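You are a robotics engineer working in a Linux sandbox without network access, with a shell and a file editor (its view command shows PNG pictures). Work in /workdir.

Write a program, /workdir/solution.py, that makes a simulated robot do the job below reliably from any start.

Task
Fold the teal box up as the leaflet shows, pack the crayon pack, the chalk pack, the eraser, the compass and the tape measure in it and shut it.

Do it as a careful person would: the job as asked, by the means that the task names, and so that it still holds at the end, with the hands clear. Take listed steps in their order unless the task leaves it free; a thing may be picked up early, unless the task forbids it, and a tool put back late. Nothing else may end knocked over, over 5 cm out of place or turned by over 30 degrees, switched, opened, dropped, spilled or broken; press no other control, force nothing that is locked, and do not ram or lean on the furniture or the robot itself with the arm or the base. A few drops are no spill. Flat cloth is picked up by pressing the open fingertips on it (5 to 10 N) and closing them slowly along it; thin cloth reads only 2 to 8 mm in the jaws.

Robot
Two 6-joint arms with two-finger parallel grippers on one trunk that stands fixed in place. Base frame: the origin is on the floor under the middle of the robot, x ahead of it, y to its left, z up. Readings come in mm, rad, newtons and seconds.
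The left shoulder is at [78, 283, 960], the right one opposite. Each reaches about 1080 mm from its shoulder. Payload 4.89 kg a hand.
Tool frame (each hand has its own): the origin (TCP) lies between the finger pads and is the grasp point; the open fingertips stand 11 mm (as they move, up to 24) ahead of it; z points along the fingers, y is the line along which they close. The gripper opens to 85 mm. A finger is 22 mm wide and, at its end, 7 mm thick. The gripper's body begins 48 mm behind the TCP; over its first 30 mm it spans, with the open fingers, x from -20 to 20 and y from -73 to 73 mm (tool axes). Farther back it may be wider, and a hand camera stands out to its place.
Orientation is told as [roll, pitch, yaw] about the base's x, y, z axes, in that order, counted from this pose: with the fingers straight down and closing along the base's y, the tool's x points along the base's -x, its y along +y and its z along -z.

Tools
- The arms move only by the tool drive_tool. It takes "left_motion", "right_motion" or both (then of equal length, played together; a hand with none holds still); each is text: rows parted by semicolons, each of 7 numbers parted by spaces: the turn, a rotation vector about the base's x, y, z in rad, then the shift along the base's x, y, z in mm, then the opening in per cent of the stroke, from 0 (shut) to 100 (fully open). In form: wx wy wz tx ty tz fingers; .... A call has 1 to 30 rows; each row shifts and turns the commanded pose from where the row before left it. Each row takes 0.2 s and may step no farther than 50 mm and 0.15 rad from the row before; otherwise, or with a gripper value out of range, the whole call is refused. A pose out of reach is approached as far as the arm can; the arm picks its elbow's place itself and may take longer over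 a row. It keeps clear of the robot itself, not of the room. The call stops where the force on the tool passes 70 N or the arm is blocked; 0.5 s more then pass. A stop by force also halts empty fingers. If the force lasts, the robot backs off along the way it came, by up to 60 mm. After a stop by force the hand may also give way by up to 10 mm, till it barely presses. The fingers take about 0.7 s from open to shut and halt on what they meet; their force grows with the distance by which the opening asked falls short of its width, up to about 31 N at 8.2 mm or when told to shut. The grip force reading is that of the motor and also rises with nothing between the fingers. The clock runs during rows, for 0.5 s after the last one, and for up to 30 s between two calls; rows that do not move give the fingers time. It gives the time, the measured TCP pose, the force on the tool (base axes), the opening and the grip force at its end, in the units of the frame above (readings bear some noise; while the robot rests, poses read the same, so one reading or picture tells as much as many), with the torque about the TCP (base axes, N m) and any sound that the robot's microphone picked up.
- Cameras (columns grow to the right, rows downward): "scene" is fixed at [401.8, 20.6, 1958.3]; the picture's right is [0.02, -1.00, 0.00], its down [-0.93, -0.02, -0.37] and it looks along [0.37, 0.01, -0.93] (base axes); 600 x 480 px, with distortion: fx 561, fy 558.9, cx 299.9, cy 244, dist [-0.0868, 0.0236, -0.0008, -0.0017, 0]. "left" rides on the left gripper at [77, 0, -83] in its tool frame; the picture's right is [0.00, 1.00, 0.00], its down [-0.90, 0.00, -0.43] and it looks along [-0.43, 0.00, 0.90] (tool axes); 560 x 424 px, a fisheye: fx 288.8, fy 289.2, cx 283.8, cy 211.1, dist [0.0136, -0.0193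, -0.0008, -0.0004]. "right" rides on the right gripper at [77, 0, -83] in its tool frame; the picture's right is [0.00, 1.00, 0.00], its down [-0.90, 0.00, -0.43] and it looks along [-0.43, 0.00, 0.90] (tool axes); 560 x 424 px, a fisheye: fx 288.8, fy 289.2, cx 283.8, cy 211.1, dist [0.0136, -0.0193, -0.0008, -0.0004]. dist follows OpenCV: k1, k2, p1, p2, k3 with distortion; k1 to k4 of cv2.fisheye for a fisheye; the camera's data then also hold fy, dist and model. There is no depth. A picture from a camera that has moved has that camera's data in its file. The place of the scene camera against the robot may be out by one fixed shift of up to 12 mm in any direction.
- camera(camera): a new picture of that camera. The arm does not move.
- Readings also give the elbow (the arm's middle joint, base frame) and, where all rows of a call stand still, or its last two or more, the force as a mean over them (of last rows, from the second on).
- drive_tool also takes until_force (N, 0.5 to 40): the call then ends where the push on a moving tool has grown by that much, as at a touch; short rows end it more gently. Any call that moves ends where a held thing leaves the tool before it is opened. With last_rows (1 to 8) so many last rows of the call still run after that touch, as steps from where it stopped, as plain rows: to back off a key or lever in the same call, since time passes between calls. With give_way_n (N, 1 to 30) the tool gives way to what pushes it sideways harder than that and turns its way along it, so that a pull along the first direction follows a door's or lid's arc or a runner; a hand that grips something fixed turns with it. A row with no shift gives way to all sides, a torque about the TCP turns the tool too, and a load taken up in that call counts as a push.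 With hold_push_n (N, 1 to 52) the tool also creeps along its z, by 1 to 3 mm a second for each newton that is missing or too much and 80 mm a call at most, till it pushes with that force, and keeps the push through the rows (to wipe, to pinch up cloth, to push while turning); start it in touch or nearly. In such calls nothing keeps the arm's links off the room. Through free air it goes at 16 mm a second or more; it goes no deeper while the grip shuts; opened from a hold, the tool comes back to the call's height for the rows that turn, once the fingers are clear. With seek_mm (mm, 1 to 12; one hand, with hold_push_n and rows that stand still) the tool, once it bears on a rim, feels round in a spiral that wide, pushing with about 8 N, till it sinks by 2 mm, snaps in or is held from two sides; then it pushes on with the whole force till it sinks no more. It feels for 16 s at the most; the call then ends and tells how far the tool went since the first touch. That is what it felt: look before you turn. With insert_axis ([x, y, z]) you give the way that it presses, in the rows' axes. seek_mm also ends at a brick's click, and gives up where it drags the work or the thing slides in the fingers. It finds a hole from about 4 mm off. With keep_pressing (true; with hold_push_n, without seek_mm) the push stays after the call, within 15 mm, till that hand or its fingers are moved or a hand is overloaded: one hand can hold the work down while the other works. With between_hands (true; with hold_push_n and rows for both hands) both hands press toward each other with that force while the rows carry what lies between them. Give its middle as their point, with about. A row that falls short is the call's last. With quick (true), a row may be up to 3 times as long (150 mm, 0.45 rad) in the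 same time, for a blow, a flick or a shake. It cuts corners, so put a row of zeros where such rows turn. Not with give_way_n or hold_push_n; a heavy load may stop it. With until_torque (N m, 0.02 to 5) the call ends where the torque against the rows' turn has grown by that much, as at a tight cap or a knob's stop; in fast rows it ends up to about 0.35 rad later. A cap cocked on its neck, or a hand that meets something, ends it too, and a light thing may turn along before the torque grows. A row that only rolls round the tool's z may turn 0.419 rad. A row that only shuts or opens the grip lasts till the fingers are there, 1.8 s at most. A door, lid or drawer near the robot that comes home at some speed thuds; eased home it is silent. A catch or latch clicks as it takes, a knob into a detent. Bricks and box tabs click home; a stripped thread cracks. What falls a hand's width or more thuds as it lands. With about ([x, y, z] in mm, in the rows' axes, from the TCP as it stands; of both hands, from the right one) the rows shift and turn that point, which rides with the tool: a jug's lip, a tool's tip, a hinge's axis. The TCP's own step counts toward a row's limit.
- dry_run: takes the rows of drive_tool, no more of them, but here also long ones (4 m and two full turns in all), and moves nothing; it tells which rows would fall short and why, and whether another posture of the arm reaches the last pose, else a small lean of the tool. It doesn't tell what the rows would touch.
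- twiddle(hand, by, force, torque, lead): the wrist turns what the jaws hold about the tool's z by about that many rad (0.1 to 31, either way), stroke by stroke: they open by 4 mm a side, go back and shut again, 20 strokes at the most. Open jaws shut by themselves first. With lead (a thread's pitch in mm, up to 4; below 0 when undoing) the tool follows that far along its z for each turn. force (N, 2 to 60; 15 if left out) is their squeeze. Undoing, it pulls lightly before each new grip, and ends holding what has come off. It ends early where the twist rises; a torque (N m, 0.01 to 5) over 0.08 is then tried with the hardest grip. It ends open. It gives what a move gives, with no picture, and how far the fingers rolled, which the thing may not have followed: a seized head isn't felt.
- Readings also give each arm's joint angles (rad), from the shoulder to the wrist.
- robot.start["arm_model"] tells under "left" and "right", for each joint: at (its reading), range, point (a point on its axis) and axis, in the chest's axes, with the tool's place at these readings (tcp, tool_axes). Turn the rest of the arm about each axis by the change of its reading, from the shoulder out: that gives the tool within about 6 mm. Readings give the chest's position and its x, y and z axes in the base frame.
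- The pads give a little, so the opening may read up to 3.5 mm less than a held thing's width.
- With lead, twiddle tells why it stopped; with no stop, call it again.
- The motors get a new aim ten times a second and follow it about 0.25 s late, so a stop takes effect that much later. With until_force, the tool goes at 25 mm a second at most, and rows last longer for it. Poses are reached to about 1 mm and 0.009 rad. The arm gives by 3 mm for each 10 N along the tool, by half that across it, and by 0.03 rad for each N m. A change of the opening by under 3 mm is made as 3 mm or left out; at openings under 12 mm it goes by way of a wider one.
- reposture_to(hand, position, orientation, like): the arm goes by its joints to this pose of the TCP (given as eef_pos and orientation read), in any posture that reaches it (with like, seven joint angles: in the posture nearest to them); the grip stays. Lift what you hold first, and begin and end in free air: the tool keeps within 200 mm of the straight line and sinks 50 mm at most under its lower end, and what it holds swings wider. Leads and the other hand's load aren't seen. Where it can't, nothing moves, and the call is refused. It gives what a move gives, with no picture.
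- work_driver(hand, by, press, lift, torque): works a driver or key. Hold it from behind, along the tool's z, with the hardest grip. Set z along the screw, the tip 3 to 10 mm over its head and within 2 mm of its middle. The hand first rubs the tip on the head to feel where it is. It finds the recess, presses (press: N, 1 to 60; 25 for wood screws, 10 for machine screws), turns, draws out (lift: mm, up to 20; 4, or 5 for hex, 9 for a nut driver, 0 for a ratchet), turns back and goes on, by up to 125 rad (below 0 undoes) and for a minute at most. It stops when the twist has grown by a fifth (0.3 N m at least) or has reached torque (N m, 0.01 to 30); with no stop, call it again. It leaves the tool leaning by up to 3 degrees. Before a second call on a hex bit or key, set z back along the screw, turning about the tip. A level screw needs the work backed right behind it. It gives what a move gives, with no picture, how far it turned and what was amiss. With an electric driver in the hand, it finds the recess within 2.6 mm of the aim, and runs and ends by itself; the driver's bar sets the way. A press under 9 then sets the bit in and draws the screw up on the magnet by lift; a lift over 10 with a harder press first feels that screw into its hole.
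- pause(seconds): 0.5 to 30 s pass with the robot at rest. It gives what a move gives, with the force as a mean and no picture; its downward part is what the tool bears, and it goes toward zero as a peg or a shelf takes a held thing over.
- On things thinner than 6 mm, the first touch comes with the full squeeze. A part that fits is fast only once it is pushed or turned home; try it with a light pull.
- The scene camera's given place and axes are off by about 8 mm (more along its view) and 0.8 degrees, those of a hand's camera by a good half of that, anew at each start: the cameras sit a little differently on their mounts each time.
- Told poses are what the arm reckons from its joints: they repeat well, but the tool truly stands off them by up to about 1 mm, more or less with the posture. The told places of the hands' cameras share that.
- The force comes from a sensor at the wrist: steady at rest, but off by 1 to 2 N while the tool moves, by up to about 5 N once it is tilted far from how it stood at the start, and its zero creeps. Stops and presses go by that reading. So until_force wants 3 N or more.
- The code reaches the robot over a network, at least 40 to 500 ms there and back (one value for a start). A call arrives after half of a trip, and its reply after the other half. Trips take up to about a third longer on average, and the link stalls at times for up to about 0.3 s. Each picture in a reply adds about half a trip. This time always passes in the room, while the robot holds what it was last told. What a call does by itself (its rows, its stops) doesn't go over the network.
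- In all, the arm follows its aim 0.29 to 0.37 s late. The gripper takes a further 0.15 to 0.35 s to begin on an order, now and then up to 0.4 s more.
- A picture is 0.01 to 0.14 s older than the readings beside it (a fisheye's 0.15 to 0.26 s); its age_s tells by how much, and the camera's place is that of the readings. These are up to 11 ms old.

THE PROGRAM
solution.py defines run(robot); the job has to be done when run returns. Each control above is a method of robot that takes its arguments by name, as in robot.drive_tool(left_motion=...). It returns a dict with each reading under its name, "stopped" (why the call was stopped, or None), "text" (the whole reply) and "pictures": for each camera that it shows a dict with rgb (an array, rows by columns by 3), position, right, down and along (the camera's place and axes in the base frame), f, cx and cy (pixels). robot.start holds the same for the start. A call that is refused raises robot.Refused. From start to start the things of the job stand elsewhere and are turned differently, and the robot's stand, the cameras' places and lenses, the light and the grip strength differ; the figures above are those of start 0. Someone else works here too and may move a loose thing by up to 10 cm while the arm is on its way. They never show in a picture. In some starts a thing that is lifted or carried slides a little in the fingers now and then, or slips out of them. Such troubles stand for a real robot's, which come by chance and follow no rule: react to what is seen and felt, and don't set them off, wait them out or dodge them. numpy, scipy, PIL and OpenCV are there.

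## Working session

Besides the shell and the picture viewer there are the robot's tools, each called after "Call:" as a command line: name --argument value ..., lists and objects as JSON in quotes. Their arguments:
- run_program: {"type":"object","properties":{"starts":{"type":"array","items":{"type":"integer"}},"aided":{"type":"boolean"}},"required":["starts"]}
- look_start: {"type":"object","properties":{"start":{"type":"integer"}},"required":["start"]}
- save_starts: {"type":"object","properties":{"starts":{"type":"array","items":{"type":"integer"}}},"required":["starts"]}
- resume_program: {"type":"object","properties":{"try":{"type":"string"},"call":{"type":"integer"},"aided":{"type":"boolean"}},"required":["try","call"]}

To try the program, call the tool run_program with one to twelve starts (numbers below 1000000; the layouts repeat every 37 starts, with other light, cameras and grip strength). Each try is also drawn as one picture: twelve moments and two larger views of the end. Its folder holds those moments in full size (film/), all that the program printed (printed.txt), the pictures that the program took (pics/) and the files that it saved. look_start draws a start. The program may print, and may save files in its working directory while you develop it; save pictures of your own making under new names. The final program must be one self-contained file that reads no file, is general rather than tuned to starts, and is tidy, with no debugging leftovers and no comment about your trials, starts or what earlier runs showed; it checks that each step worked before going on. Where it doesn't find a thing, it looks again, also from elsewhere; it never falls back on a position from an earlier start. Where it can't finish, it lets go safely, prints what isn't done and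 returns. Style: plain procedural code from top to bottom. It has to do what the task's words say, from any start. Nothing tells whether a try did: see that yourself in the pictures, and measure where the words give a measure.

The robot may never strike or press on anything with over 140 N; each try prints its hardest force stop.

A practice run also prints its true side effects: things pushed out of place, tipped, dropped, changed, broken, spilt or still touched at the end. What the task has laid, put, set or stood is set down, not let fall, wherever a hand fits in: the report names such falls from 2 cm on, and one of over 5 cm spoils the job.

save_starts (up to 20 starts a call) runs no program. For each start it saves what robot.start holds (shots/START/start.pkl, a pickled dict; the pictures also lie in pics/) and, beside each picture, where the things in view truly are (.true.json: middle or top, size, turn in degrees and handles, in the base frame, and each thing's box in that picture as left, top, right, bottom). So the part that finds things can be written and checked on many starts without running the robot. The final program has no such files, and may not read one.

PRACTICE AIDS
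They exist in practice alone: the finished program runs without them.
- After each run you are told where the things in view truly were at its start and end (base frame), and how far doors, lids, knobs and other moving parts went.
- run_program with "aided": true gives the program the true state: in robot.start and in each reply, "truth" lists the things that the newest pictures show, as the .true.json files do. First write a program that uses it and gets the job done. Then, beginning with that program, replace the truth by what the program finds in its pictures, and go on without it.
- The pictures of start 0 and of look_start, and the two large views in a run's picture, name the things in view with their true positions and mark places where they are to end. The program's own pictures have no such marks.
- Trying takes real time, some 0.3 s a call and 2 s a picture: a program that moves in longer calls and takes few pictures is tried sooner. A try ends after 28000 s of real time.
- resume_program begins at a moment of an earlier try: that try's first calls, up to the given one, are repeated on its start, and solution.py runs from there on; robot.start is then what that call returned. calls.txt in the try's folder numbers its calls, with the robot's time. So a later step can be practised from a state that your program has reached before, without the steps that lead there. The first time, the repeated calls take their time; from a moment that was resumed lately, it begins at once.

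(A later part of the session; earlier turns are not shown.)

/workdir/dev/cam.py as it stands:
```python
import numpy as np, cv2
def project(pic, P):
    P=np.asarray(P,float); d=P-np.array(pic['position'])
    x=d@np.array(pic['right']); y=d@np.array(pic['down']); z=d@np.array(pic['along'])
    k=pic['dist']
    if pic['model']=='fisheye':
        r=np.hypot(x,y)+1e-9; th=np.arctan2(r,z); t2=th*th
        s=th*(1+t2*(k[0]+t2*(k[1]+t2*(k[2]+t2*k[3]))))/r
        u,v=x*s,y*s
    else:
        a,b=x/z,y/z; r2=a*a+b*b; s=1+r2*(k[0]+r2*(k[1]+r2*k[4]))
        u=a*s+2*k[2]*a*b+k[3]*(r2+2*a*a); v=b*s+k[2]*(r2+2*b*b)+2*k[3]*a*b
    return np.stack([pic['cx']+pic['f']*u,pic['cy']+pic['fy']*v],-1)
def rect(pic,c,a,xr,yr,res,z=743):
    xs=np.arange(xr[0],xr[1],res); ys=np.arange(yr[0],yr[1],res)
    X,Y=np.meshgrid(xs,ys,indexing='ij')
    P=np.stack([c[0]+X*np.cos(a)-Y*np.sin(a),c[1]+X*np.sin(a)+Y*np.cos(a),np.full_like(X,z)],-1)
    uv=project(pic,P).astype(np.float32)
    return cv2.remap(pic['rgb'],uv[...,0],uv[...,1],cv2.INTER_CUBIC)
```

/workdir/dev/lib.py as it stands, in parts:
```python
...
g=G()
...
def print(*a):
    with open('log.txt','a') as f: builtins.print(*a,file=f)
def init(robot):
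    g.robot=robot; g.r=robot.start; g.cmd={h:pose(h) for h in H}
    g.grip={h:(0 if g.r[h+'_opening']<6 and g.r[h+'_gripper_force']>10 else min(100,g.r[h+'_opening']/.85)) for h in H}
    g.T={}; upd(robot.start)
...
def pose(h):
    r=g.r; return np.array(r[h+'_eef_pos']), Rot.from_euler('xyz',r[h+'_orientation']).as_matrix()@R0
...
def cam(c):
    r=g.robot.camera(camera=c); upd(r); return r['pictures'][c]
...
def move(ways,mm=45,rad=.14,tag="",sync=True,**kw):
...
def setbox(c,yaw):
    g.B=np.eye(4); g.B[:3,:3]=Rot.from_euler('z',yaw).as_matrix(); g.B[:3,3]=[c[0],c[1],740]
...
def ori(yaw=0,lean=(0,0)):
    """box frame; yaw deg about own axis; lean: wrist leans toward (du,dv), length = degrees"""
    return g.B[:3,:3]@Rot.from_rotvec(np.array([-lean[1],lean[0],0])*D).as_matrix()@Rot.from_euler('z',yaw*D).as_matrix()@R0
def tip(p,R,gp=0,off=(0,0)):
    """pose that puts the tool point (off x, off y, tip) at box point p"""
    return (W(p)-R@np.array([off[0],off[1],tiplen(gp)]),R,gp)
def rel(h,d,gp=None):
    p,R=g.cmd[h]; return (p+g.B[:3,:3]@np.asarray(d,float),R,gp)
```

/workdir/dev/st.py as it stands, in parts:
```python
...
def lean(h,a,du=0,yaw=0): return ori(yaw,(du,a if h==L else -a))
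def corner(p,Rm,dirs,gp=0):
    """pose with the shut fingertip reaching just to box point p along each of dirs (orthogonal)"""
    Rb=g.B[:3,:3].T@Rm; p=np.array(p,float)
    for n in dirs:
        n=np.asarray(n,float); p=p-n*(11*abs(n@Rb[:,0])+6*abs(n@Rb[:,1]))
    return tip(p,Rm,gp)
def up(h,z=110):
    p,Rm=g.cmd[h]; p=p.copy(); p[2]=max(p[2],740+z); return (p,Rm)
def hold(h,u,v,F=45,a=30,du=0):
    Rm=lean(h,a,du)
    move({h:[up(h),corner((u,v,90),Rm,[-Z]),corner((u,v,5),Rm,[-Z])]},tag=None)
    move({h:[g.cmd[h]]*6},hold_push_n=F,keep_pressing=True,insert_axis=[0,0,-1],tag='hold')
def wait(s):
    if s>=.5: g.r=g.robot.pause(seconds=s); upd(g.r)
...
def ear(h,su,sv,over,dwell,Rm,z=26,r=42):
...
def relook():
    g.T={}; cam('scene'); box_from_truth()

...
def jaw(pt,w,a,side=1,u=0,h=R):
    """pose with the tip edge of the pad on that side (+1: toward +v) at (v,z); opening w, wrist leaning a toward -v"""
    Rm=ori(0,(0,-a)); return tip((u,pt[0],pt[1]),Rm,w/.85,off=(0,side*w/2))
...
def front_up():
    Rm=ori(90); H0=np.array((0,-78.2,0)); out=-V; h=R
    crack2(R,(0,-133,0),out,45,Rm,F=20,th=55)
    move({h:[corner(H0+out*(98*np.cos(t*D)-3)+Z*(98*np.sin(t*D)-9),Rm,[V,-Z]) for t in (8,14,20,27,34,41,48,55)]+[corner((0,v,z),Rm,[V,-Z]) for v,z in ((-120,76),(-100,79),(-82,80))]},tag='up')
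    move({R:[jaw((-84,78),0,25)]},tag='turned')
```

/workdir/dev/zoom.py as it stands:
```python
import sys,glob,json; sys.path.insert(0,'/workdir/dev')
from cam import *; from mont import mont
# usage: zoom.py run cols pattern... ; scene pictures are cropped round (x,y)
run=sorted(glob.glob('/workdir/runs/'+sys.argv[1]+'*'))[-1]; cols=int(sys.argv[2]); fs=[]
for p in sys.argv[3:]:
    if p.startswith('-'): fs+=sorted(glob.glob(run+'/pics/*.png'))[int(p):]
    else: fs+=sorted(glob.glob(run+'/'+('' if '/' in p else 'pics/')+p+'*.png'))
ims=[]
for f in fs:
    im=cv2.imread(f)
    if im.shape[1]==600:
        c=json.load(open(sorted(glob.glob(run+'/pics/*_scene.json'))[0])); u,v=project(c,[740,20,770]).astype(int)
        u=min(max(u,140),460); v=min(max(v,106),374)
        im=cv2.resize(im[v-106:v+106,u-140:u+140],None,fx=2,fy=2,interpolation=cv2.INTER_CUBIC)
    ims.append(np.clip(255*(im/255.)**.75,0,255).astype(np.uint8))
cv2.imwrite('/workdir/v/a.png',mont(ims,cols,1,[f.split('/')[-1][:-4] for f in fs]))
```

```bash
cd /workdir && dev/l ' e\[[^]]*\]| box .*\] 0.0| o0.0' | sed -E 's/backear/be/g; s/frontear/fe/g' | grep -v '^box'; python3 dev/zoom.py 021 2 -4
```

```text
[14] hold l: p[-9.5 27.5 24.5] F[-12.4   4.6  43.3] 
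[17] at r: p[159.7 -25.1  27.7] F[21.7  4.3 -0.8] Rside=3
[21] crack r: p[139.8 -24.7  55.7] F[ 0.9  0.8 -1.2] Rside=6
[22] released r: p[167.6 -24.6  25.4] F[ 1.   0.7 -1. ] Rside=6
[27] bent r: p[ 79.  -25.2  50.6] F[ 9.   0.7 13.4] Rbe=-17 Rfe=-17 Rside=144
  dwelt Rbe=-48 Rfe=-48 Rside=152 [ 4.3 -0.1  6.7]
[41] free r: p[134.8 -25.1 100.2] F[ 1.2  0.3 -1.1] Rbe=-24 Rfe=-24 Rside=90
[44] near r: p[-159.3  -24.5   18.1] F[-9.5 -1.1  0.7] Rbe=-24 Rside=90
[48] bent r: p[-76.1 -24.7  48. ] F[-13.1  -1.5  17.1] Lbe=-24 Lfe=-24 Lside=146 Rbe=-24 Rside=90
  dwelt Lbe=-57 Lfe=-57 Lside=154 Rbe=-24 Rside=90 [-2.3  0.3  5.8]
[62] free r: p[-133.7  -25.2   99.4] F[ 0.9  0.2 -1.2] Lbe=-30 Lfe=-30 Lside=92 Rbe=-24 Rside=90
[69] ear r: p[-62.4 -54.9  49.1] F[ 0.9 -0.9 -0.4] Lbe=-30 Lfe=139 Lside=90 Rbe=-24 Rside=90
  dwelt Lbe=-30 Lfe=138 Lside=89 Rbe=-24 Rside=90
[74] free r: p[ -69.6 -109.5   99.1] F[ 0.3 -0.5 -0.5] Lbe=-30 Lfe=76 Lside=86 Rbe=-24 Rside=90
[80] ear r: p[ 64.4 -54.7  49.8] F[ 0.2 -0.6  0. ] Lbe=-30 Lfe=76 Lside=86 Rfe=138 Rside=87
  dwelt Lbe=-30 Lfe=76 Lside=86 Rfe=138 Rside=87
[85] free r: p[  72.3 -109.4   99.5] F[ 0.6  0.2 -0.5] Lbe=-30 Lfe=76 Lside=86 Rfe=76 Rside=84
[92] hold r: p[  0.9 -26.9  24.6] F[-6.8 -0.4 25.4] Lbe=-30 Lfe=76 Lside=86 Rfe=76 Rside=84
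[100] ear l: p[-70.5  43.1  50.4] F[0.3 1.4 0.6] Lbe=152 Lfe=76 Lside=88 Rfe=76 Rside=84
  dwelt Lbe=151 Lfe=76 Lside=87 Rfe=76 Rside=84
[106] free l: p[-71.4 106.8  99.7] F[ 0.3  0.8 -0.2] Lbe=87 Lfe=76 Lside=86 Rfe=76 Rside=84
[113] ear l: p[70.7 42.8 50.8] F[-0.6  1.1  0.5] Lbe=87 Lfe=76 Lside=86 Rbe=150 Rfe=76 Rside=86
  dwelt Lbe=87 Lfe=76 Lside=86 Rbe=150 Rfe=76 Rside=85
[120] free l: p[ 71.1 106.8 100.3] F[-0.2  0.7 -0.4] Lbe=87 Lfe=76 Lside=86 Rbe=86 Rfe=76 Rside=84
[130] hold l: p[-0.3 59.  24.1] F[-7.5  2.1 29.5] Lbe=87 Lfe=76 Lside=86 Rbe=86 Rside=84
[133] at r: p[  -0.7 -187.7   24.6] F[  0.8 -17.5   2.1] Lbe=87 Lfe=76 Lside=86 Rbe=86 Rside=84
[136] crack r: p[   0.2 -170.1   60.8] F[ -0.8 -15.1  11. ] innerwall=38 Lbe=87 Lfe=76 Lside=86 Rbe=86 Rside=84 walltop=14
[138] released r: p[   0.3 -193.9   24.5] F[0.9 0.1 0. ] innerwall=15 Lbe=87 Lside=86 Rbe=86 Rside=84 walltop=1
[141] up r: p[  0.1 -91.7 105.9] F[ 1.2 -2.2  2.5] frontwall=72 innerwall=30 Lbe=87 Lfe=86 Lside=81 Rbe=86 Rfe=86 walltop=11
[144] turned r: p[  0.  -93.7 100. ] F[ 0.4 -0.9 -0.3] frontwall=79 innerwall=22 Lbe=87 Lfe=87 Lside=81 Rbe=86 Rfe=87 walltop=7
[146] roll-78,80 r: p[  -0.3 -112.4   83.5] F[ 0.7 -0.9 -1.1] o60.1 frontwall=85 innerwall=20 Lbe=87 Lfe=89 Lside=81 Rbe=86 Rfe=88 walltop=5
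[147] roll-65,81 r: p[ -0.1 -99.8  84.2] F[ 0.8 -1.3 -0.6] o60.5 frontwall=91 innerwall=22 Lbe=87 Lfe=91 Lside=81 Rbe=86 Rfe=91 walltop=7
[148] roll-55,77 r: p[  0.2 -89.7  81.7] F[-1.1 -1.9  1.9] o61.1 frontwall=91 innerwall=28 Lbe=87 Lfe=92 Lside=81 Rbe=86 Rfe=92 walltop=11
[150] roll-47,70 r: p[  0.7 -79.9  77.3] F[-0.5 -0.9  5.1] o60.5 frontwall=91 innerwall=36 Lbe=87 Lfe=94 Lside=81 Rbe=86 Rfe=94 walltop=16
[152] roll-42,62 r: p[  1.  -73.7  70.7] F[-0.1 -1.1  5.8] o56.4 frontwall=91 innerwall=44 Lbe=87 Lfe=94 Lside=81 Rbe=86 Rfe=94 walltop=27
[154] roll-39,54 r: p[  1.  -68.7  64.7] F[-0.7 -0.2  6.2] o52.7 frontwall=91 innerwall=50 Lbe=87 Lfe=97 Lside=81 Rbe=86 Rfe=96 walltop=36
[155] roll-39,44 r: p[  1.  -64.8  59.6] F[-1.5  1.5  8. ] o48.4 frontwall=91 innerwall=73 Lbe=87 Lfe=94 Lside=82 Rbe=86 Rfe=94 walltop=33
[157] roll-41,35 r: p[  1.  -63.6  57.5] F[-0.4 -0.2 11.4] o44.3 frontwall=88 innerwall=91 Lbe=87 Lfe=89 Lside=83 Rbe=86 Rfe=89 walltop=30
[159] roll-44,28 r: p[  1.  -62.3  55.4] F[-0.8  1.8 13.7] o41.9 frontwall=88 innerwall=100 Lbe=87 Lfe=89 Lside=84 Rbe=86 Rfe=89 walltop=30
[160] roll-48,22 r: p[  1.  -61.3  53.9] F[-5.3  0.  18.6] o39.1 frontwall=89 innerwall=107 Lbe=87 Lfe=89 Lside=84 Rbe=86 Rfe=89 walltop=32
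[162] close26 r: p[  1.3 -63.9  53.7] F[-5.2 -1.6 20.5] o32.5 frontwall=89 innerwall=114 Lbe=87 Lfe=90 Lside=86 Rbe=86 Rfe=90 Rside=86 walltop=38
[164] close20 r: p[  0.7 -67.8  45.8] F[-1.2 -0.6  1.3] o19.5 frontwall=90 innerwall=120 Lbe=87 Lfe=90 Lside=87 Rbe=86 Rfe=90 Rside=87 walltop=39 stopped in row 1 (right hand): the held thing left the tool; t
[166] close14 r: p[  0.9 -69.9  44. ] F[1.9 6.2 0.3] o15.2 frontwall=90 innerwall=124 Lbe=87 Lfe=90 Lside=88 Rbe=86 Rfe=90 Rside=88 walltop=43
[168] pinch r: p[  0.6 -73.7  43.1] F[1.8 4.8 0.1] o9.3 frontwall=91 innerwall=122 Lbe=87 Lfe=90 Lside=88 Rbe=86 Rfe=90 Rside=88 walltop=57
: [[1.0, 0.0, 0.0007], [0.0, 1.0, -0.0001], [-0.0007, 0.0001, 1.0]]
[171] open r: p[  0.2 -73.3  43.4] F[-1.1  2.1  1. ] o34.4 frontwall=89 innerwall=111 Lbe=87 Lfe=90 Lside=88 Rbe=86 Rfe=90 Rside=88 walltop=45
[173] up r: p[ -0.3 -76.  149.9] F[ 0.5  0.1 -0.3] o34.1 frontwall=52 innerwall=71 Lbe=87 Lfe=86 Lside=88 Rbe=86 Rside=88 walltop=28
```

View /workdir/v/a.png

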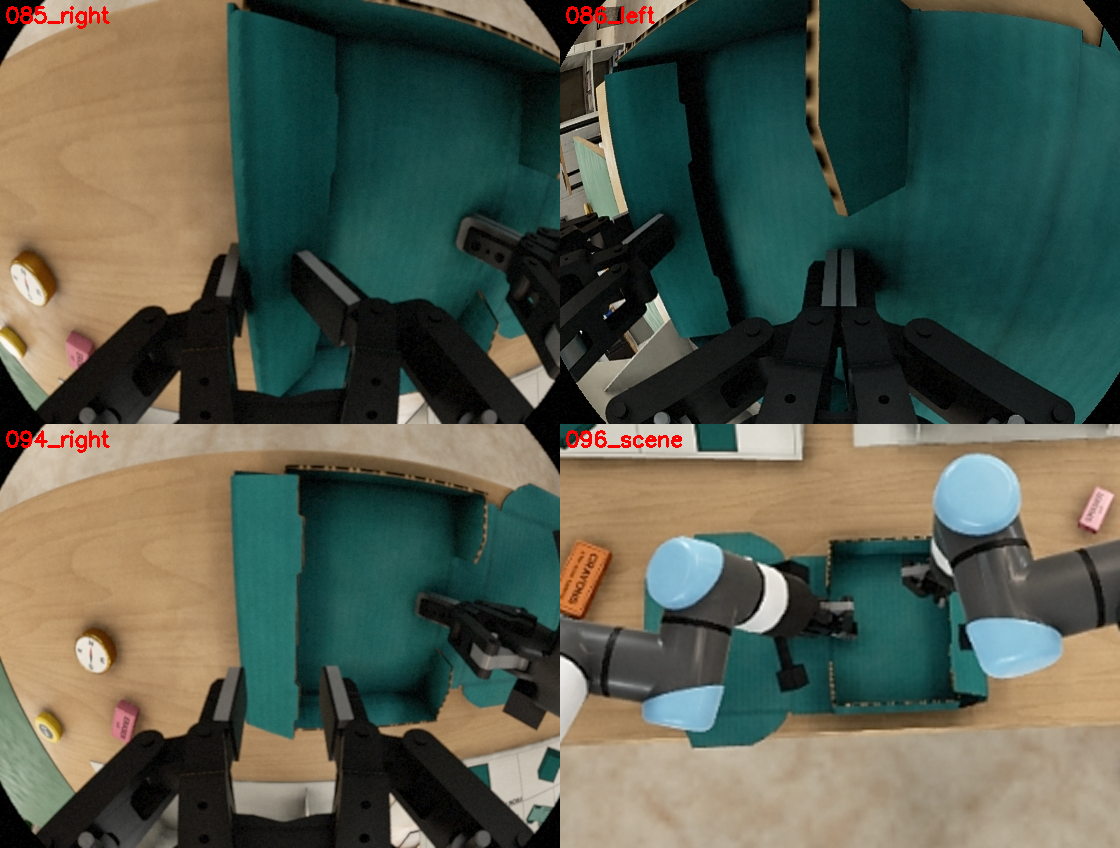

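```bash
cd /workdir && cut -c1-60 runs/021*/calls.txt | tail -24 | tr '\n' ';'; cat > solution.py <<'E'
import sys; sys.path.insert(0,'/workdir/dev')
from st import *
def run(robot):
    init(robot); setbox((764.6,-53),.15*D); g.grip[R]=0
    for k in range(6):
        move({R:[rel(R,(0,0,-4))]},tag='down',sync=False); print(g.r['text'].split('chest axes')[-1][70:], [k for k in g.r if 'sound' in k or 'hear' in k])
    move({R:[rel(R,(0,0,12))]},tag='relax',sync=False)
    move({R:[rel(R,(0,0,0),40)]*4},tag='open')
    move({R:[up(R,150)]},tag='up')
    cam('right'); relook()
E
```

```text
53 135.6 s drive_tool;54 138.0 s drive_tool;55 141.1 s drive_tool;56 144.4 s drive_tool;57 146.2 s drive_tool;58 147.3 s drive_tool;59 148.4 s drive_tool;60 150.1 s drive_tool;61 151.9 s drive_tool;62 153.6 s drive_tool;63 155.3 s drive_tool;64 157.1 s drive_tool;65 158.8 s drive_tool;66 159.9 s drive_tool;67 160.2 s camera;68 160.6 s camera;69 161.9 s drive_tool;70 164.0 s drive_tool;71 165.8 s drive_tool;72 168.4 s drive_tool;73 171.1 s drive_tool;74 172.6 s drive_tool;75 172.9 s camera;76 173.3 s camera;
```

Call:
resume_program --try "021_start3" --call 72 --aided true

```text
start 3: the program ran to its end; ended at 182 s after 11 calls; force stops 0; side effects: kit box is still touched; picture: runs/022_start3/film.png
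truly, at the start (base frame, mm): teal box middle [812.0, -67.0, 741.0], turned 0.0 degrees; crayon pack middle [844.0, 332.0, 749.0], turned 158.0 degrees; teal box inside top [812.0, -66.0, 743.0], turned 0.0 degrees; chalk pack middle [738.0, 352.0, 750.0], turned -94.0 degrees; eraser middle [911.0, -321.0, 748.0], turned -29.0 degrees; compass middle [814.0, -328.0, 748.0], turned 69.0 degrees; tape measure middle [950.0, -482.0, 749.0], turned -7.0 degrees; teal box left lid wing middle [698.0, 132.0, 741.0], turned to 0.0 degrees (shut 90.0, open 0.0); teal box left back ear middle [687.0, 33.0, 741.0], turned to 0.0 degrees (shut 90.0, open 0.0); teal box left front ear middle [686.0, -169.0, 741.0], turned to -0.0 degrees (shut 90.0, open 0.0); teal box inner wall middle [811.0, -223.0, 741.0], turned to -0.0 degrees (shut 90.0, open 0.0); teal box wall top middle [811.0, -196.0, 741.0], turned to -0.0 degrees (shut 90.0, open 0.0); teal box left side middle [686.0, -67.0, 741.0], turned to 0.0 degrees (shut 90.0, open 0.0); teal box front wall middle [811.0, -168.0, 741.0], turned to -0.0 degrees (shut 90.0, open 0.0); teal box lid middle [813.0, 129.0, 741.0], turned to 0.0 degrees (shut 90.0, open 0.0); teal box lid flap middle [813.0, 220.0, 741.0], turned to 0.0 degrees (shut 90.0, open 0.0)
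truly, at the end (base frame, mm): teal box middle [765.0, -55.0, 741.0], turned 0.0 degrees; crayon pack middle [844.0, 332.0, 749.0], turned 158.0 degrees; teal box inside top [765.0, -54.0, 743.0], turned 0.0 degrees; chalk pack middle [738.0, 352.0, 750.0], turned -94.0 degrees; eraser middle [911.0, -321.0, 748.0], turned -29.0 degrees; compass middle [814.0, -328.0, 748.0], turned 69.0 degrees; tape measure middle [950.0, -482.0, 749.0], turned -7.0 degrees; teal box back wall middle [765.0, 46.0, 742.0], turned to 0.4 degrees (shut 90.0, open 0.0); teal box left back ear middle [689.0, 19.0, 766.0], turned to 86.9 degrees (shut 90.0, open 0.0); teal box right back ear middle [840.0, 20.0, 766.0], turned to 85.9 degrees (shut 90.0, open 0.0); teal box inner wall middle [765.0, -140.0, 795.0], turned to 71.4 degrees (shut 90.0, open 0.0); teal box wall top middle [765.0, -162.0, 783.0], turned to 34.0 degrees (shut 90.0, open 0.0); teal box left side middle [663.0, -56.0, 766.0], turned to 88.0 degrees (shut 90.0, open 0.0); teal box front wall middle [765.0, -147.0, 761.0], turned to 51.9 degrees (shut 90.0, open 0.0); teal box right side middle [867.0, -55.0, 766.0], turned to 88.0 degrees (shut 90.0, open 0.0); teal box left front ear middle [692.0, -131.0, 767.0], turned to 85.8 degrees (shut 90.0, open 0.0)
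truly, parts that move: teal box left lid wing turns from 90 (shut) to 0 (open) degrees: 0 at the start, 0 to 0.1 on the way, 0.1 at the end; teal box left back ear turns from 90 (shut) to 0 (open) degrees: 0 at the start, -56.6 to 151.5 on the way, 86.9 at the end; teal box left front ear turns from 90 (shut) to 0 (open) degrees: -0 at the start, -56.6 to 138.6 on the way, 85.8 at the end; teal box inner wall turns from 90 (shut) to 0 (open) degrees: -0 at the start, -0 to 124 on the way, 71.4 at the end; teal box wall top turns from 90 (shut) to 0 (open) degrees: -0 at the start, -0 to 61 on the way, 34 at the end; teal box left side turns from 90 (shut) to 0 (open) degrees: 0 at the start, 0 to 154 on the way, 88 at the end; teal box front wall turns from 90 (shut) to 0 (open) degrees: -0 at the start, -0.2 to 91.3 on the way, 51.9 at the end; teal box lid turns from 90 (shut) to 0 (open) degrees: 0 at the start, -0.3 to 0 on the way, -0.3 at the end
```

```bash
cd /workdir && dev/l ' e\[[^]]*\]| box .*\] 0.0| o0.0|[LR]backear=[0-9-]+ ' | sed -E 's/backear/be/g; s/frontear/fe/g' | grep -v '^box'; python3 dev/zoom.py 022 2 -2
```

```text
[170] down r: p[ -1.2 -75.3  43.2] F[-0.3  5.   3.4] o9.3 frontwall=91 innerwall=121 Lfe=90 Lside=88 Rfe=90 walltop=58
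 []
[171] down r: p[ -1.2 -75.3  43.1] F[-3.6  1.6 13.7] o9.3 frontwall=90 innerwall=121 Lfe=90 Lside=88 Rfe=90 walltop=59
 []
[172] down r: p[ -1.1 -75.3  43.1] F[-6.5  0.8 20.6] o9.3 frontwall=90 innerwall=120 Lfe=90 Lside=88 Rfe=90 walltop=59
 []
[173] down r: p[ -1.1 -75.3  43. ] F[-7.7  0.3 27.4] o9.3 frontwall=90 innerwall=120 Lfe=90 Lside=88 Rfe=90 walltop=60
 []
[174] down r: p[ -1.1 -75.3  42.9] F[-10.9  -0.9  37.3] o9.3 frontwall=90 innerwall=120 Lfe=90 Lside=88 Rfe=90 walltop=60
 []
[175] down r: p[ -1.  -75.5  42.8] F[-12.6  -1.5  43.3] o9.3 frontwall=90 innerwall=119 Lfe=90 Lside=88 Rfe=90 walltop=61
 []
[176] relax r: p[ -0.9 -75.6  42.7] F[-4.   3.8 19.9] o9.3 frontwall=90 innerwall=118 Lfe=90 Lside=88 Rfe=90 walltop=61
[180] open r: p[ -0.3 -75.3  42.9] F[1.6 1.5 2. ] o34.4 frontwall=88 innerwall=106 Lfe=90 Lside=88 Rfe=90 walltop=50
[181] up r: p[ -2.1 -77.3 138.7] F[ 0.6  0.2 -0.2] o34.1 frontwall=52 innerwall=71 Lfe=86 Lside=88 Rside=88 walltop=34
```

```bash
cd /workdir && cat > solution.py <<'E'
import sys; sys.path.insert(0,'/workdir/dev')
from st import *
def run(robot):
    init(robot); setbox((764.6,-53),.15*D); g.grip[R]=0
    say=lambda: print('   ',g.r['text'].split('chest axes')[-1][70:])
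    move({R:[rel(R,(0,0,0),13/.85)]*3},tag='loose',sync=False)
    move({L:[rel(L,(0,0,15))]},tag=None); g.cmd[L]=(pose(L)[0],g.cmd[L][1])
    Rm=lean(L,40)
    move({L:[corner((0,45,75),Rm,[-Z]),corner((62,0,75),Rm,[-Z]),corner((62,-72,70),Rm,[-Z]),corner((62,-72,57),Rm,[-Z])]},tag='over');say()
    cam('right'); cam('left')
    for k in range(5):
        move({L:[rel(L,(0,0,-4))]},tag='press',sync=False); say()
    move({R:[rel(R,(0,0,0),10/.85)]*3},tag='tight',sync=False); say()
    move({R:[rel(R,(0,0,0),0)]*3},tag='tight',sync=False); say()
    move({R:[rel(R,(0,0,0),40)]*4},tag='open')
    move({L:[up(L,150)]},tag='up')
    move({R:[up(R,150)]},tag='up')
    cam('right'); relook()
E
```

```text
(no output)
```

Call:
resume_program --try "021_start3" --call 72 --aided true

```text
start 3: the program ran to its end; ended at 191 s after 17 calls; force stops 0; side effects: kit box front is still touched; kit box inner is still touched; picture: runs/023_start3/film.png
truly, at the start (base frame, mm): teal box middle [812.0, -67.0, 741.0], turned 0.0 degrees; crayon pack middle [844.0, 332.0, 749.0], turned 158.0 degrees; teal box inside top [812.0, -66.0, 743.0], turned 0.0 degrees; chalk pack middle [738.0, 352.0, 750.0], turned -94.0 degrees; eraser middle [911.0, -321.0, 748.0], turned -29.0 degrees; compass middle [814.0, -328.0, 748.0], turned 69.0 degrees; tape measure middle [950.0, -482.0, 749.0], turned -7.0 degrees; teal box left lid wing middle [698.0, 132.0, 741.0], turned to 0.0 degrees (shut 90.0, open 0.0); teal box left back ear middle [687.0, 33.0, 741.0], turned to 0.0 degrees (shut 90.0, open 0.0); teal box left front ear middle [686.0, -169.0, 741.0], turned to -0.0 degrees (shut 90.0, open 0.0); teal box inner wall middle [811.0, -223.0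, 741.0], turned to -0.0 degrees (shut 90.0, open 0.0); teal box wall top middle [811.0, -196.0, 741.0], turned to -0.0 degrees (shut 90.0, open 0.0); teal box left side middle [686.0, -67.0, 741.0], turned to 0.0 degrees (shut 90.0, open 0.0); teal box front wall middle [811.0, -168.0, 741.0], turned to -0.0 degrees (shut 90.0, open 0.0); teal box lid middle [813.0, 129.0, 741.0], turned to 0.0 degrees (shut 90.0, open 0.0); teal box lid flap middle [813.0, 220.0, 741.0], turned to 0.0 degrees (shut 90.0, open 0.0)
truly, at the end (base frame, mm): teal box middle [760.0, -75.0, 819.0], turned -2.0 degrees; crayon pack middle [844.0, 332.0, 749.0], turned 158.0 degrees; teal box inside top [760.0, -73.0, 820.0], turned -2.0 degrees; chalk pack middle [738.0, 352.0, 750.0], turned -94.0 degrees; eraser middle [911.0, -321.0, 748.0], turned -29.0 degrees; compass middle [814.0, -328.0, 748.0], turned 69.0 degrees; tape measure middle [950.0, -482.0, 749.0], turned -7.0 degrees; teal box wall top middle [766.0, -139.0, 890.0], turned to 36.3 degrees (shut 90.0, open 0.0); teal box inner wall middle [765.0, -121.0, 874.0], turned to 94.1 degrees (shut 90.0, open 0.0); teal box front wall middle [763.0, -145.0, 864.0], turned to 82.8 degrees (shut 90.0, open 0.0); teal box left front ear middle [691.0, -137.0, 871.0], turned to 89.0 degrees (shut 90.0, open 0.0); teal box right side middle [865.0, -72.0, 831.0], turned to 88.1 degrees (shut 90.0, open 0.0); teal box left side middle [662.0, -65.0, 854.0], turned to 88.2 degrees (shut 90.0, open 0.0); teal box right back ear middle [838.0, 2.0, 814.0], turned to 85.5 degrees (shut 90.0, open 0.0); teal box left back ear middle [688.0, 6.0, 831.0], turned to 86.5 degrees (shut 90.0, open 0.0); teal box back wall middle [760.0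, 22.0, 793.0], turned to 2.1 degrees (shut 90.0, open 0.0)
truly, parts that move: teal box left lid wing turns from 90 (shut) to 0 (open) degrees: 0 at the start, 0 to 0 on the way, 0 at the end; teal box left back ear turns from 90 (shut) to 0 (open) degrees: 0 at the start, 0 to 86.9 on the way, 86.5 at the end; teal box left front ear turns from 90 (shut) to 0 (open) degrees: -0 at the start, -0 to 90 on the way, 89 at the end; teal box inner wall turns from 90 (shut) to 0 (open) degrees: -0 at the start, -0 to 122 on the way, 94.1 at the end; teal box wall top turns from 90 (shut) to 0 (open) degrees: -0 at the start, -0 to 57.4 on the way, 36.3 at the end; teal box left side turns from 90 (shut) to 0 (open) degrees: 0 at the start, 0 to 88.2 on the way, 88.2 at the end; teal box front wall turns from 90 (shut) to 0 (open) degrees: -0 at the start, -0 to 90.6 on the way, 82.8 at the end; teal box lid turns from 90 (shut) to 0 (open) degrees: 0 at the start, -0.4 to 2.1 on the way, 2.1 at the end
```

```bash
cd /workdir && dev/l ' e\[[^]]*\]| box .*\] 0.0| o0.0|[LR]backear=[0-9-]+ ' | sed -E 's/backear/be/g; s/frontear/fe/g' | grep -v '^box' | grep -v '^ *$'; python3 dev/zoom.py 023 2 -4
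```

```text
[171] loose r: p[ -1.4 -73.9  43.9] F[-0.1  2.8  1.3] o13.6 frontwall=90 innerwall=119 Lfe=90 Lside=88 Rside=88 walltop=53
[174] over l: p[ 62.1 -54.9  80.1] F[1.  5.2 4.3] frontwall=90 innerwall=120 Lfe=90 Lside=88 Rside=88 walltop=51
    .0]]
[176] press l: p[ 62.  -55.2  76.4] F[0.2 5.1 4.2] frontwall=90 innerwall=120 Lfe=90 Lside=88 Rside=88 walltop=51
[177] press l: p[ 62.7 -55.1  72. ] F[0.8 4.8 4.1] frontwall=90 innerwall=120 Lfe=90 Lside=88 Rside=88 walltop=50
[178] press l: p[ 61.9 -55.   67.5] F[1.4 4.8 3.5] frontwall=90 innerwall=120 Lfe=90 Lside=88 Rside=88 walltop=50
[180] press l: p[ 62.  -55.1  63.3] F[0.3 4.9 4.2] frontwall=90 innerwall=120 Lfe=90 Lside=88 Rside=88 walltop=50
[181] press l: p[ 62.3 -55.3  59.7] F[0.4 5.  4.2] frontwall=90 innerwall=120 Lfe=90 Lside=88 Rside=88 walltop=50
[182] tight r: p[ -0.7 -77.3  41.9] F[ 0.2 -3.9  0. ] o12.4 frontwall=90 innerwall=122 Lfe=90 Lside=88 Rside=88 walltop=52
[184] tight r: p[ -0.7 -77.1  41.8] F[ 0.8 -4.8  0.3] o9.3 backwall=-1 frontwall=91 innerwall=122 Lfe=90 Lside=88 Rside=88 walltop=57 t1
[187] open r: p[ -0.8 -77.6  42.1] F[ 0.2 -0.5  1.2] o34.1 frontwall=88 innerwall=105 Lfe=89 Lside=88 Rside=88 walltop=44 box [765.0, -64.0, 742.0] -1.0
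[188] up l: p[ 62.4 -55.7 148.7] F[1.7 0.5 0.2] frontwall=87 innerwall=104 Lfe=89 Lside=88 Rside=88 walltop=42 box [765.0, -66.0] -1.0
[190] up r: p[ -1.7 -76.1 149.6] F[-1.3 -1.4 -2.5] o34.4 backwall=2 frontwall=83 innerwall=95 Lfe=89 Lside=88 lid=2 Rside=88 walltop=36 box [760.0, -75.0, 820.0] -2.0 t17
```

View /workdir/v/a.png

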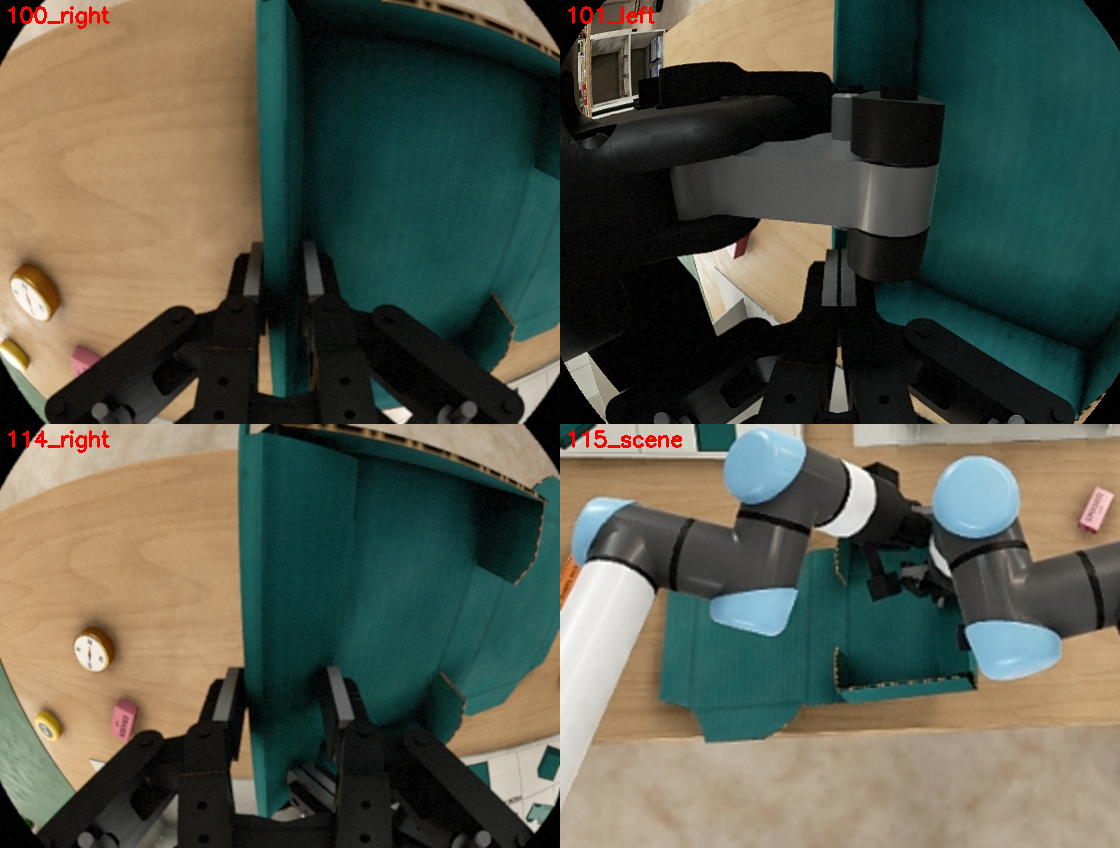

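```bash
cd /workdir && cut -c1-330 runs/023*/log.txt | sed -E 's/[LR](back|front)ear=[0-9-]+ //g' | head -12
```

```text
[171] loose r: p[ -1.4 -73.9  43.9] e[-0.2  1.3  0.7] F[-0.1  2.8  1.3] o13.6 frontwall=90 innerwall=119 Lside=88 Rside=88 walltop=53 box [765.0, -55.0, 741.0] 0.0 t0
[174] over l: p[ 62.1 -54.9  80.1] e[0.1 1.4 0.5] F[1.  5.2 4.3] o0.0 frontwall=90 innerwall=120 Lside=88 Rside=88 walltop=51 box [765.0, -59.0, 741.0] 0.0 t0
    .0]]
[176] press l: p[ 62.  -55.2  76.4] e[-0.   1.1  0.8] F[0.2 5.1 4.2] o0.0 frontwall=90 innerwall=120 Lside=88 Rside=88 walltop=51 box [765.0, -59.0, 741.0] 0.0 t0
    
[177] press l: p[ 62.7 -55.1  72. ] e[0.7 1.2 0.4] F[0.8 4.8 4.1] o0.0 frontwall=90 innerwall=120 Lside=88 Rside=88 walltop=50 box [765.0, -59.0, 741.0] 0.0 t0
    
[178] press l: p[ 61.9 -55.   67.5] e[-0.1  1.3 -0.1] F[1.4 4.8 3.5] o0.0 frontwall=90 innerwall=120 Lside=88 Rside=88 walltop=50 box [765.0, -59.0, 741.0] 0.0 t0
    
[180] press l: p[ 62.  -55.1  63.3] e[-0.   1.2 -0.3] F[0.3 4.9 4.2] o0.0 frontwall=90 innerwall=120 Lside=88 Rside=88 walltop=50 box [765.0, -59.0, 741.0] 0.0 t0
    
[181] press l: p[ 62.3 -55.3  59.7] e[0.3 1.  0.1] F[0.4 5.  4.2] o0.0 frontwall=90 innerwall=120 Lside=88 Rside=88 walltop=50 box [765.0, -59.0, 741.0] 0.0 t0
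```

```bash
cd /workdir && cat > solution.py <<'E'
import sys; sys.path.insert(0,'/workdir/dev')
from st import *
def run(robot):
    init(robot); setbox((764.6,-53),.15*D); g.grip[R]=0
    Rm=lean(R,25)
    def at(t,e,r,pre):
        f=(t+e)*D; n=np.array([0,np.cos(f),-np.sin(f)])
        P=np.array([0,-77.4+6.8*np.sin(t*D)+r*np.sin(f),49.5+6.8*np.cos(t*D)+r*np.cos(f)])
        return corner(P+n*(pre-1.5),Rm,[n])
    move({R:[corner((0,-92,66),Rm,[V])]},tag='low')
    for t,e,pre in ((0,20,0),(10,25,3),(20,28,6),(35,28,7),(50,28,7),(65,28,7),(80,25,7),(90,20,7),(95,15,8)):
        move({R:[at(t,e,11,pre)]},tag=f'top{t}',sync=False)
    cam('right');cam('left')
    wait(3)
    move({R:[jaw((-70,65),0,25),jaw((-110,80),0,25),jaw((-160,80),0,25)]},tag='off'); cam('right'); relook()
E
```

```text
(no output)
```

Call:
resume_program --try "021_start3" --call 56 --aided true

```text
start 3: the program ran to its end; ended at 163 s after 16 calls; force stops 0; side effects: kit box is still touched; picture: runs/024_start3/film.png
truly, at the start (base frame, mm): teal box middle [812.0, -67.0, 741.0], turned 0.0 degrees; crayon pack middle [844.0, 332.0, 749.0], turned 158.0 degrees; teal box inside top [812.0, -66.0, 743.0], turned 0.0 degrees; chalk pack middle [738.0, 352.0, 750.0], turned -94.0 degrees; eraser middle [911.0, -321.0, 748.0], turned -29.0 degrees; compass middle [814.0, -328.0, 748.0], turned 69.0 degrees; tape measure middle [950.0, -482.0, 749.0], turned -7.0 degrees; teal box left lid wing middle [698.0, 132.0, 741.0], turned to 0.0 degrees (shut 90.0, open 0.0); teal box left back ear middle [687.0, 33.0, 741.0], turned to 0.0 degrees (shut 90.0, open 0.0); teal box left front ear middle [686.0, -169.0, 741.0], turned to -0.0 degrees (shut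 90.0, open 0.0); teal box inner wall middle [811.0, -223.0, 741.0], turned to -0.0 degrees (shut 90.0, open 0.0); teal box wall top middle [811.0, -196.0, 741.0], turned to -0.0 degrees (shut 90.0, open 0.0); teal box left side middle [686.0, -67.0, 741.0], turned to 0.0 degrees (shut 90.0, open 0.0); teal box front wall middle [811.0, -168.0, 741.0], turned to -0.0 degrees (shut 90.0, open 0.0); teal box lid middle [813.0, 129.0, 741.0], turned to 0.0 degrees (shut 90.0, open 0.0); teal box lid flap middle [813.0, 220.0, 741.0], turned to 0.0 degrees (shut 90.0, open 0.0)
truly, at the end (base frame, mm): teal box middle [765.0, -54.0, 741.0], turned 0.0 degrees; crayon pack middle [844.0, 332.0, 749.0], turned 158.0 degrees; teal box inside top [765.0, -52.0, 743.0], turned 0.0 degrees; chalk pack middle [738.0, 352.0, 750.0], turned -94.0 degrees; eraser middle [911.0, -321.0, 748.0], turned -29.0 degrees; compass middle [814.0, -328.0, 748.0], turned 69.0 degrees; tape measure middle [950.0, -482.0, 749.0], turned -7.0 degrees; teal box back wall middle [764.0, 47.0, 742.0], turned to 0.3 degrees (shut 90.0, open 0.0); teal box inner wall middle [765.0, -156.0, 810.0], turned to 16.2 degrees (shut 90.0, open 0.0); teal box left back ear middle [687.0, 20.0, 769.0], turned to 86.9 degrees (shut 90.0, open 0.0); teal box right back ear middle [842.0, 22.0, 769.0], turned to 85.9 degrees (shut 90.0, open 0.0); teal box wall top middle [765.0, -160.0, 783.0], turned to 31.4 degrees (shut 90.0, open 0.0); teal box front wall middle [765.0, -145.0, 761.0], turned to 52.7 degrees (shut 90.0, open 0.0); teal box left side middle [660.0, -54.0, 765.0], turned to 82.6 degrees (shut 90.0, open 0.0); teal box right side middle [869.0, -53.0, 765.0], turned to 82.6 degrees (shut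 90.0, open 0.0); teal box lid middle [764.0, 142.0, 742.0], turned to -0.3 degrees (shut 90.0, open 0.0)
truly, parts that move: teal box left lid wing turns from 90 (shut) to 0 (open) degrees: 0 at the start, 0 to 0.1 on the way, 0.1 at the end; teal box left back ear turns from 90 (shut) to 0 (open) degrees: 0 at the start, -56.6 to 151.5 on the way, 86.9 at the end; teal box left front ear turns from 90 (shut) to 0 (open) degrees: -0 at the start, -56.6 to 138.6 on the way, 113.9 at the end; teal box inner wall turns from 90 (shut) to 0 (open) degrees: -0 at the start, -0 to 38 on the way, 16.2 at the end; teal box wall top turns from 90 (shut) to 0 (open) degrees: -0 at the start, -0 to 58.7 on the way, 31.4 at the end; teal box left side turns from 90 (shut) to 0 (open) degrees: 0 at the start, 0 to 154 on the way, 82.6 at the end; teal box front wall turns from 90 (shut) to 0 (open) degrees: -0 at the start, -0.2 to 93.9 on the way, 52.7 at the end; teal box lid turns from 90 (shut) to 0 (open) degrees: 0 at the start, -0.3 to 0 on the way, -0.3 at the end
```

```bash
cd /workdir && dev/l ' e\[[^]]*\]| o0.0|[LR]backear=[0-9-]+ ' | sed -E 's/backear/be/g; s/frontear/fe/g' | grep -v '^box' | grep -v '^ *$'
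```

```text
[146] low r: p[  -0.6 -107.2   87.2] F[ 1.2 -0.6 -0.5] frontwall=74 innerwall=21 Lfe=86 Lside=81 Rfe=86 walltop=5 box [764.0, -54.0] 0.0
[147] top0 r: p[  0.2 -89.3  90.2] F[ 0.6 -2.1 -0.5] frontwall=88 innerwall=20 Lfe=89 Lside=81 Rfe=89 walltop=5 box [764.0, -54.0] 0.0
[148] top10 r: p[  0.2 -81.9  89. ] F[ 1.1 -3.8  1.2] frontwall=92 innerwall=23 Lfe=98 Lside=81 Rfe=97 walltop=9 box [764.0, -54.0] 0.0
[149] top20 r: p[ -0.1 -76.3  86.2] F[-0.6 -4.8  6. ] frontwall=93 innerwall=30 Lfe=112 Lside=81 Rfe=109 walltop=14 box [764.0, -54.0] 0.0
[150] top35 r: p[  0.1 -72.4  82.8] F[-1.7 -3.8 11.7] frontwall=94 innerwall=34 Lfe=118 Lside=80 Rfe=114 walltop=27 box [764.0, -54.0] 0.0
[151] top50 r: p[  0.2 -70.7  80.8] F[-0.8 -1.9 14.8] frontwall=94 innerwall=33 Lfe=115 Lside=80 Rfe=115 walltop=37 box [764.0, -54.0] 0.0
[152] top65 r: p[  0.  -69.7  78.5] F[-1.3 -1.4 17.1] frontwall=94 innerwall=30 Lfe=112 Lside=80 Rfe=112 walltop=48 box [764.0, -54.0] 0.0
[153] top80 r: p[  0.1 -69.6  78.2] F[-5.6 -1.2 22.5] frontwall=94 innerwall=28 Lfe=113 Lside=80 Rfe=113 walltop=50 box [765.0, -54.0] 0.0
[154] top90 r: p[  0.1 -69.7  78. ] F[-3.4  1.1 24.2] frontwall=93 innerwall=27 Lfe=113 Lside=81 Rfe=113 walltop=52 box [765.0, -54.0] 0.0
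[156] top95 r: p[  0.3 -69.9  77.9] F[-3.8  1.5 26.1] frontwall=93 innerwall=26 Lfe=113 Lside=81 Rfe=113 walltop=54 box [765.0, -54.0] 0.0
[162] off r: p[   0.1 -169.7  101.2] F[ 1.5  0.1 -1.1] frontwall=53 innerwall=16 Lside=83 Rside=83 walltop=31 box [765.0, -54.0] 0.0
```

```bash
cd /workdir && awk '$2>58 && $2<66' runs/021*/calls.txt | tr '\n' ';'; cat >> dev/st.py <<'E'
def nudge(h,su,Rm,th=89):
    n=-su*U; a=101.3+1.5+40*np.cos(th*D)
    move({h:[up(h),corner((su*120,-5,100),Rm,[n,-Z]),corner((su*120,-5,36),Rm,[n,-Z]),corner((su*110,-5,36),Rm,[n,-Z]),*[corner((su*(a-.5),-5,36),Rm,[n,-Z])]*3]},tag='nudge')
    move({h:[corner((su*115,-5,36),Rm,[n,-Z]),up(h)]},tag='nudged')
def topcrease(trace=True):
    Rm=lean(R,25)
    def at(t,e,r,pre):
        f=(t+e)*D; n=np.array([0,np.cos(f),-np.sin(f)])
        P=np.array([0,-78+6.8*np.sin(t*D)+r*np.sin(f),49.5+6.8*np.cos(t*D)+r*np.cos(f)])
        return corner(P+n*(pre-1.5),Rm,[n])
    move({R:[corner((0,-92,68),Rm,[V])]},tag='low')
    for t,e,pre in ((0,20,0),(10,25,3),(20,28,5),(35,28,6),(50,28,6),(65,28,6),(80,25,7),(90,20,7)):
        move({R:[at(t,e,13,pre)]},tag=f'top{t}',sync=False)
    wait(2)
E
cat > solution.py <<'E'
import sys; sys.path.insert(0,'/workdir/dev')
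from st import *
def run(robot):
    init(robot); setbox((760.8,-54.3),.4*D); relook()
    ear(R,-1,-1,157,3,lean(R,8)); ear(R,1,-1,157,3,lean(R,8)); relook()
    move({L:[up(L,150)]},tag=None)
    hold(R,0,-15,25); relook()
    ear(L,-1,1,150,2,lean(L,8)); ear(L,1,1,150,2,lean(L,8)); relook()
    move({R:[up(R,150),tip((0,-150,130),lean(R,25))]},tag=None)
    hold(L,0,45,30,a=35); relook()
    nudge(R,1,lean(R,25)); nudge(R,-1,lean(R,25))
    move({R:[tip((0,-200,130),ori(90))]},tag=None); relook()
    front_up()
    topcrease()
    move({R:[jaw((-66,66),0,25),jaw((-76,76),0,25),jaw((-86,82),0,25)]},tag='off'); relook()
E
```

```text
18 59.1 s pause;19 61.0 s drive_tool;20 62.1 s drive_tool;21 62.4 s camera;22 64.7 s drive_tool;
```

Call:
resume_program --try "021_start3" --call 21 --aided true

```text
start 3: the program ran to its end; ended at 173 s after 54 calls; force stops 0; side effects: kit box is still touched; kit box inner is still touched; picture: runs/025_start3/film.png
truly, at the start (base frame, mm): teal box middle [812.0, -67.0, 741.0], turned 0.0 degrees; crayon pack middle [844.0, 332.0, 749.0], turned 158.0 degrees; teal box inside top [812.0, -66.0, 743.0], turned 0.0 degrees; chalk pack middle [738.0, 352.0, 750.0], turned -94.0 degrees; eraser middle [911.0, -321.0, 748.0], turned -29.0 degrees; compass middle [814.0, -328.0, 748.0], turned 69.0 degrees; tape measure middle [950.0, -482.0, 749.0], turned -7.0 degrees; teal box left lid wing middle [698.0, 132.0, 741.0], turned to 0.0 degrees (shut 90.0, open 0.0); teal box left back ear middle [687.0, 33.0, 741.0], turned to 0.0 degrees (shut 90.0, open 0.0); teal box left front ear middle [686.0, -169.0, 741.0], turned to -0.0 degrees (shut 90.0, open 0.0); teal box inner wall middle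 [811.0, -223.0, 741.0], turned to -0.0 degrees (shut 90.0, open 0.0); teal box wall top middle [811.0, -196.0, 741.0], turned to -0.0 degrees (shut 90.0, open 0.0); teal box left side middle [686.0, -67.0, 741.0], turned to 0.0 degrees (shut 90.0, open 0.0); teal box front wall middle [811.0, -168.0, 741.0], turned to -0.0 degrees (shut 90.0, open 0.0); teal box lid middle [813.0, 129.0, 741.0], turned to 0.0 degrees (shut 90.0, open 0.0); teal box lid flap middle [813.0, 220.0, 741.0], turned to 0.0 degrees (shut 90.0, open 0.0)
truly, at the end (base frame, mm): teal box middle [765.0, -54.0, 741.0], turned 0.0 degrees; crayon pack middle [844.0, 332.0, 749.0], turned 158.0 degrees; teal box inside top [765.0, -52.0, 743.0], turned 0.0 degrees; chalk pack middle [738.0, 352.0, 750.0], turned -94.0 degrees; eraser middle [911.0, -321.0, 748.0], turned -29.0 degrees; compass middle [814.0, -328.0, 748.0], turned 69.0 degrees; tape measure middle [950.0, -482.0, 749.0], turned -7.0 degrees; teal box inner wall middle [765.0, -143.0, 807.0], turned to 20.9 degrees (shut 90.0, open 0.0); teal box back wall middle [764.0, 47.0, 742.0], turned to 0.3 degrees (shut 90.0, open 0.0); teal box wall top middle [765.0, -157.0, 785.0], turned to 46.8 degrees (shut 90.0, open 0.0); teal box right back ear middle [839.0, 24.0, 765.0], turned to 81.8 degrees (shut 90.0, open 0.0); teal box left back ear middle [689.0, 22.0, 766.0], turned to 84.4 degrees (shut 90.0, open 0.0); teal box front wall middle [765.0, -144.0, 761.0], turned to 55.4 degrees (shut 90.0, open 0.0); teal box left front ear middle [692.0, -128.0, 766.0], turned to 88.6 degrees (shut 90.0, open 0.0); teal box right front ear middle [837.0, -128.0, 766.0], turned to 87.6 degrees (shut 90.0, open 0.0); teal box right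 side middle [866.0, -53.0, 766.0], turned to 89.8 degrees (shut 90.0, open 0.0)
truly, parts that move: teal box left lid wing turns from 90 (shut) to 0 (open) degrees: 0 at the start, 0 to 0.1 on the way, 0.1 at the end; teal box left back ear turns from 90 (shut) to 0 (open) degrees: 0 at the start, -56.6 to 147.5 on the way, 84.4 at the end; teal box left front ear turns from 90 (shut) to 0 (open) degrees: -0 at the start, -56.6 to 153.9 on the way, 88.6 at the end; teal box inner wall turns from 90 (shut) to 0 (open) degrees: -0 at the start, -0 to 43.6 on the way, 20.9 at the end; teal box wall top turns from 90 (shut) to 0 (open) degrees: -0 at the start, -0 to 83.4 on the way, 46.8 at the end; teal box left side turns from 90 (shut) to 0 (open) degrees: 0 at the start, 0 to 154 on the way, 89.2 at the end; teal box front wall turns from 90 (shut) to 0 (open) degrees: -0 at the start, -0.1 to 90.7 on the way, 55.4 at the end; teal box lid turns from 90 (shut) to 0 (open) degrees: 0 at the start, -0.4 to 0 on the way, -0.4 at the end
```

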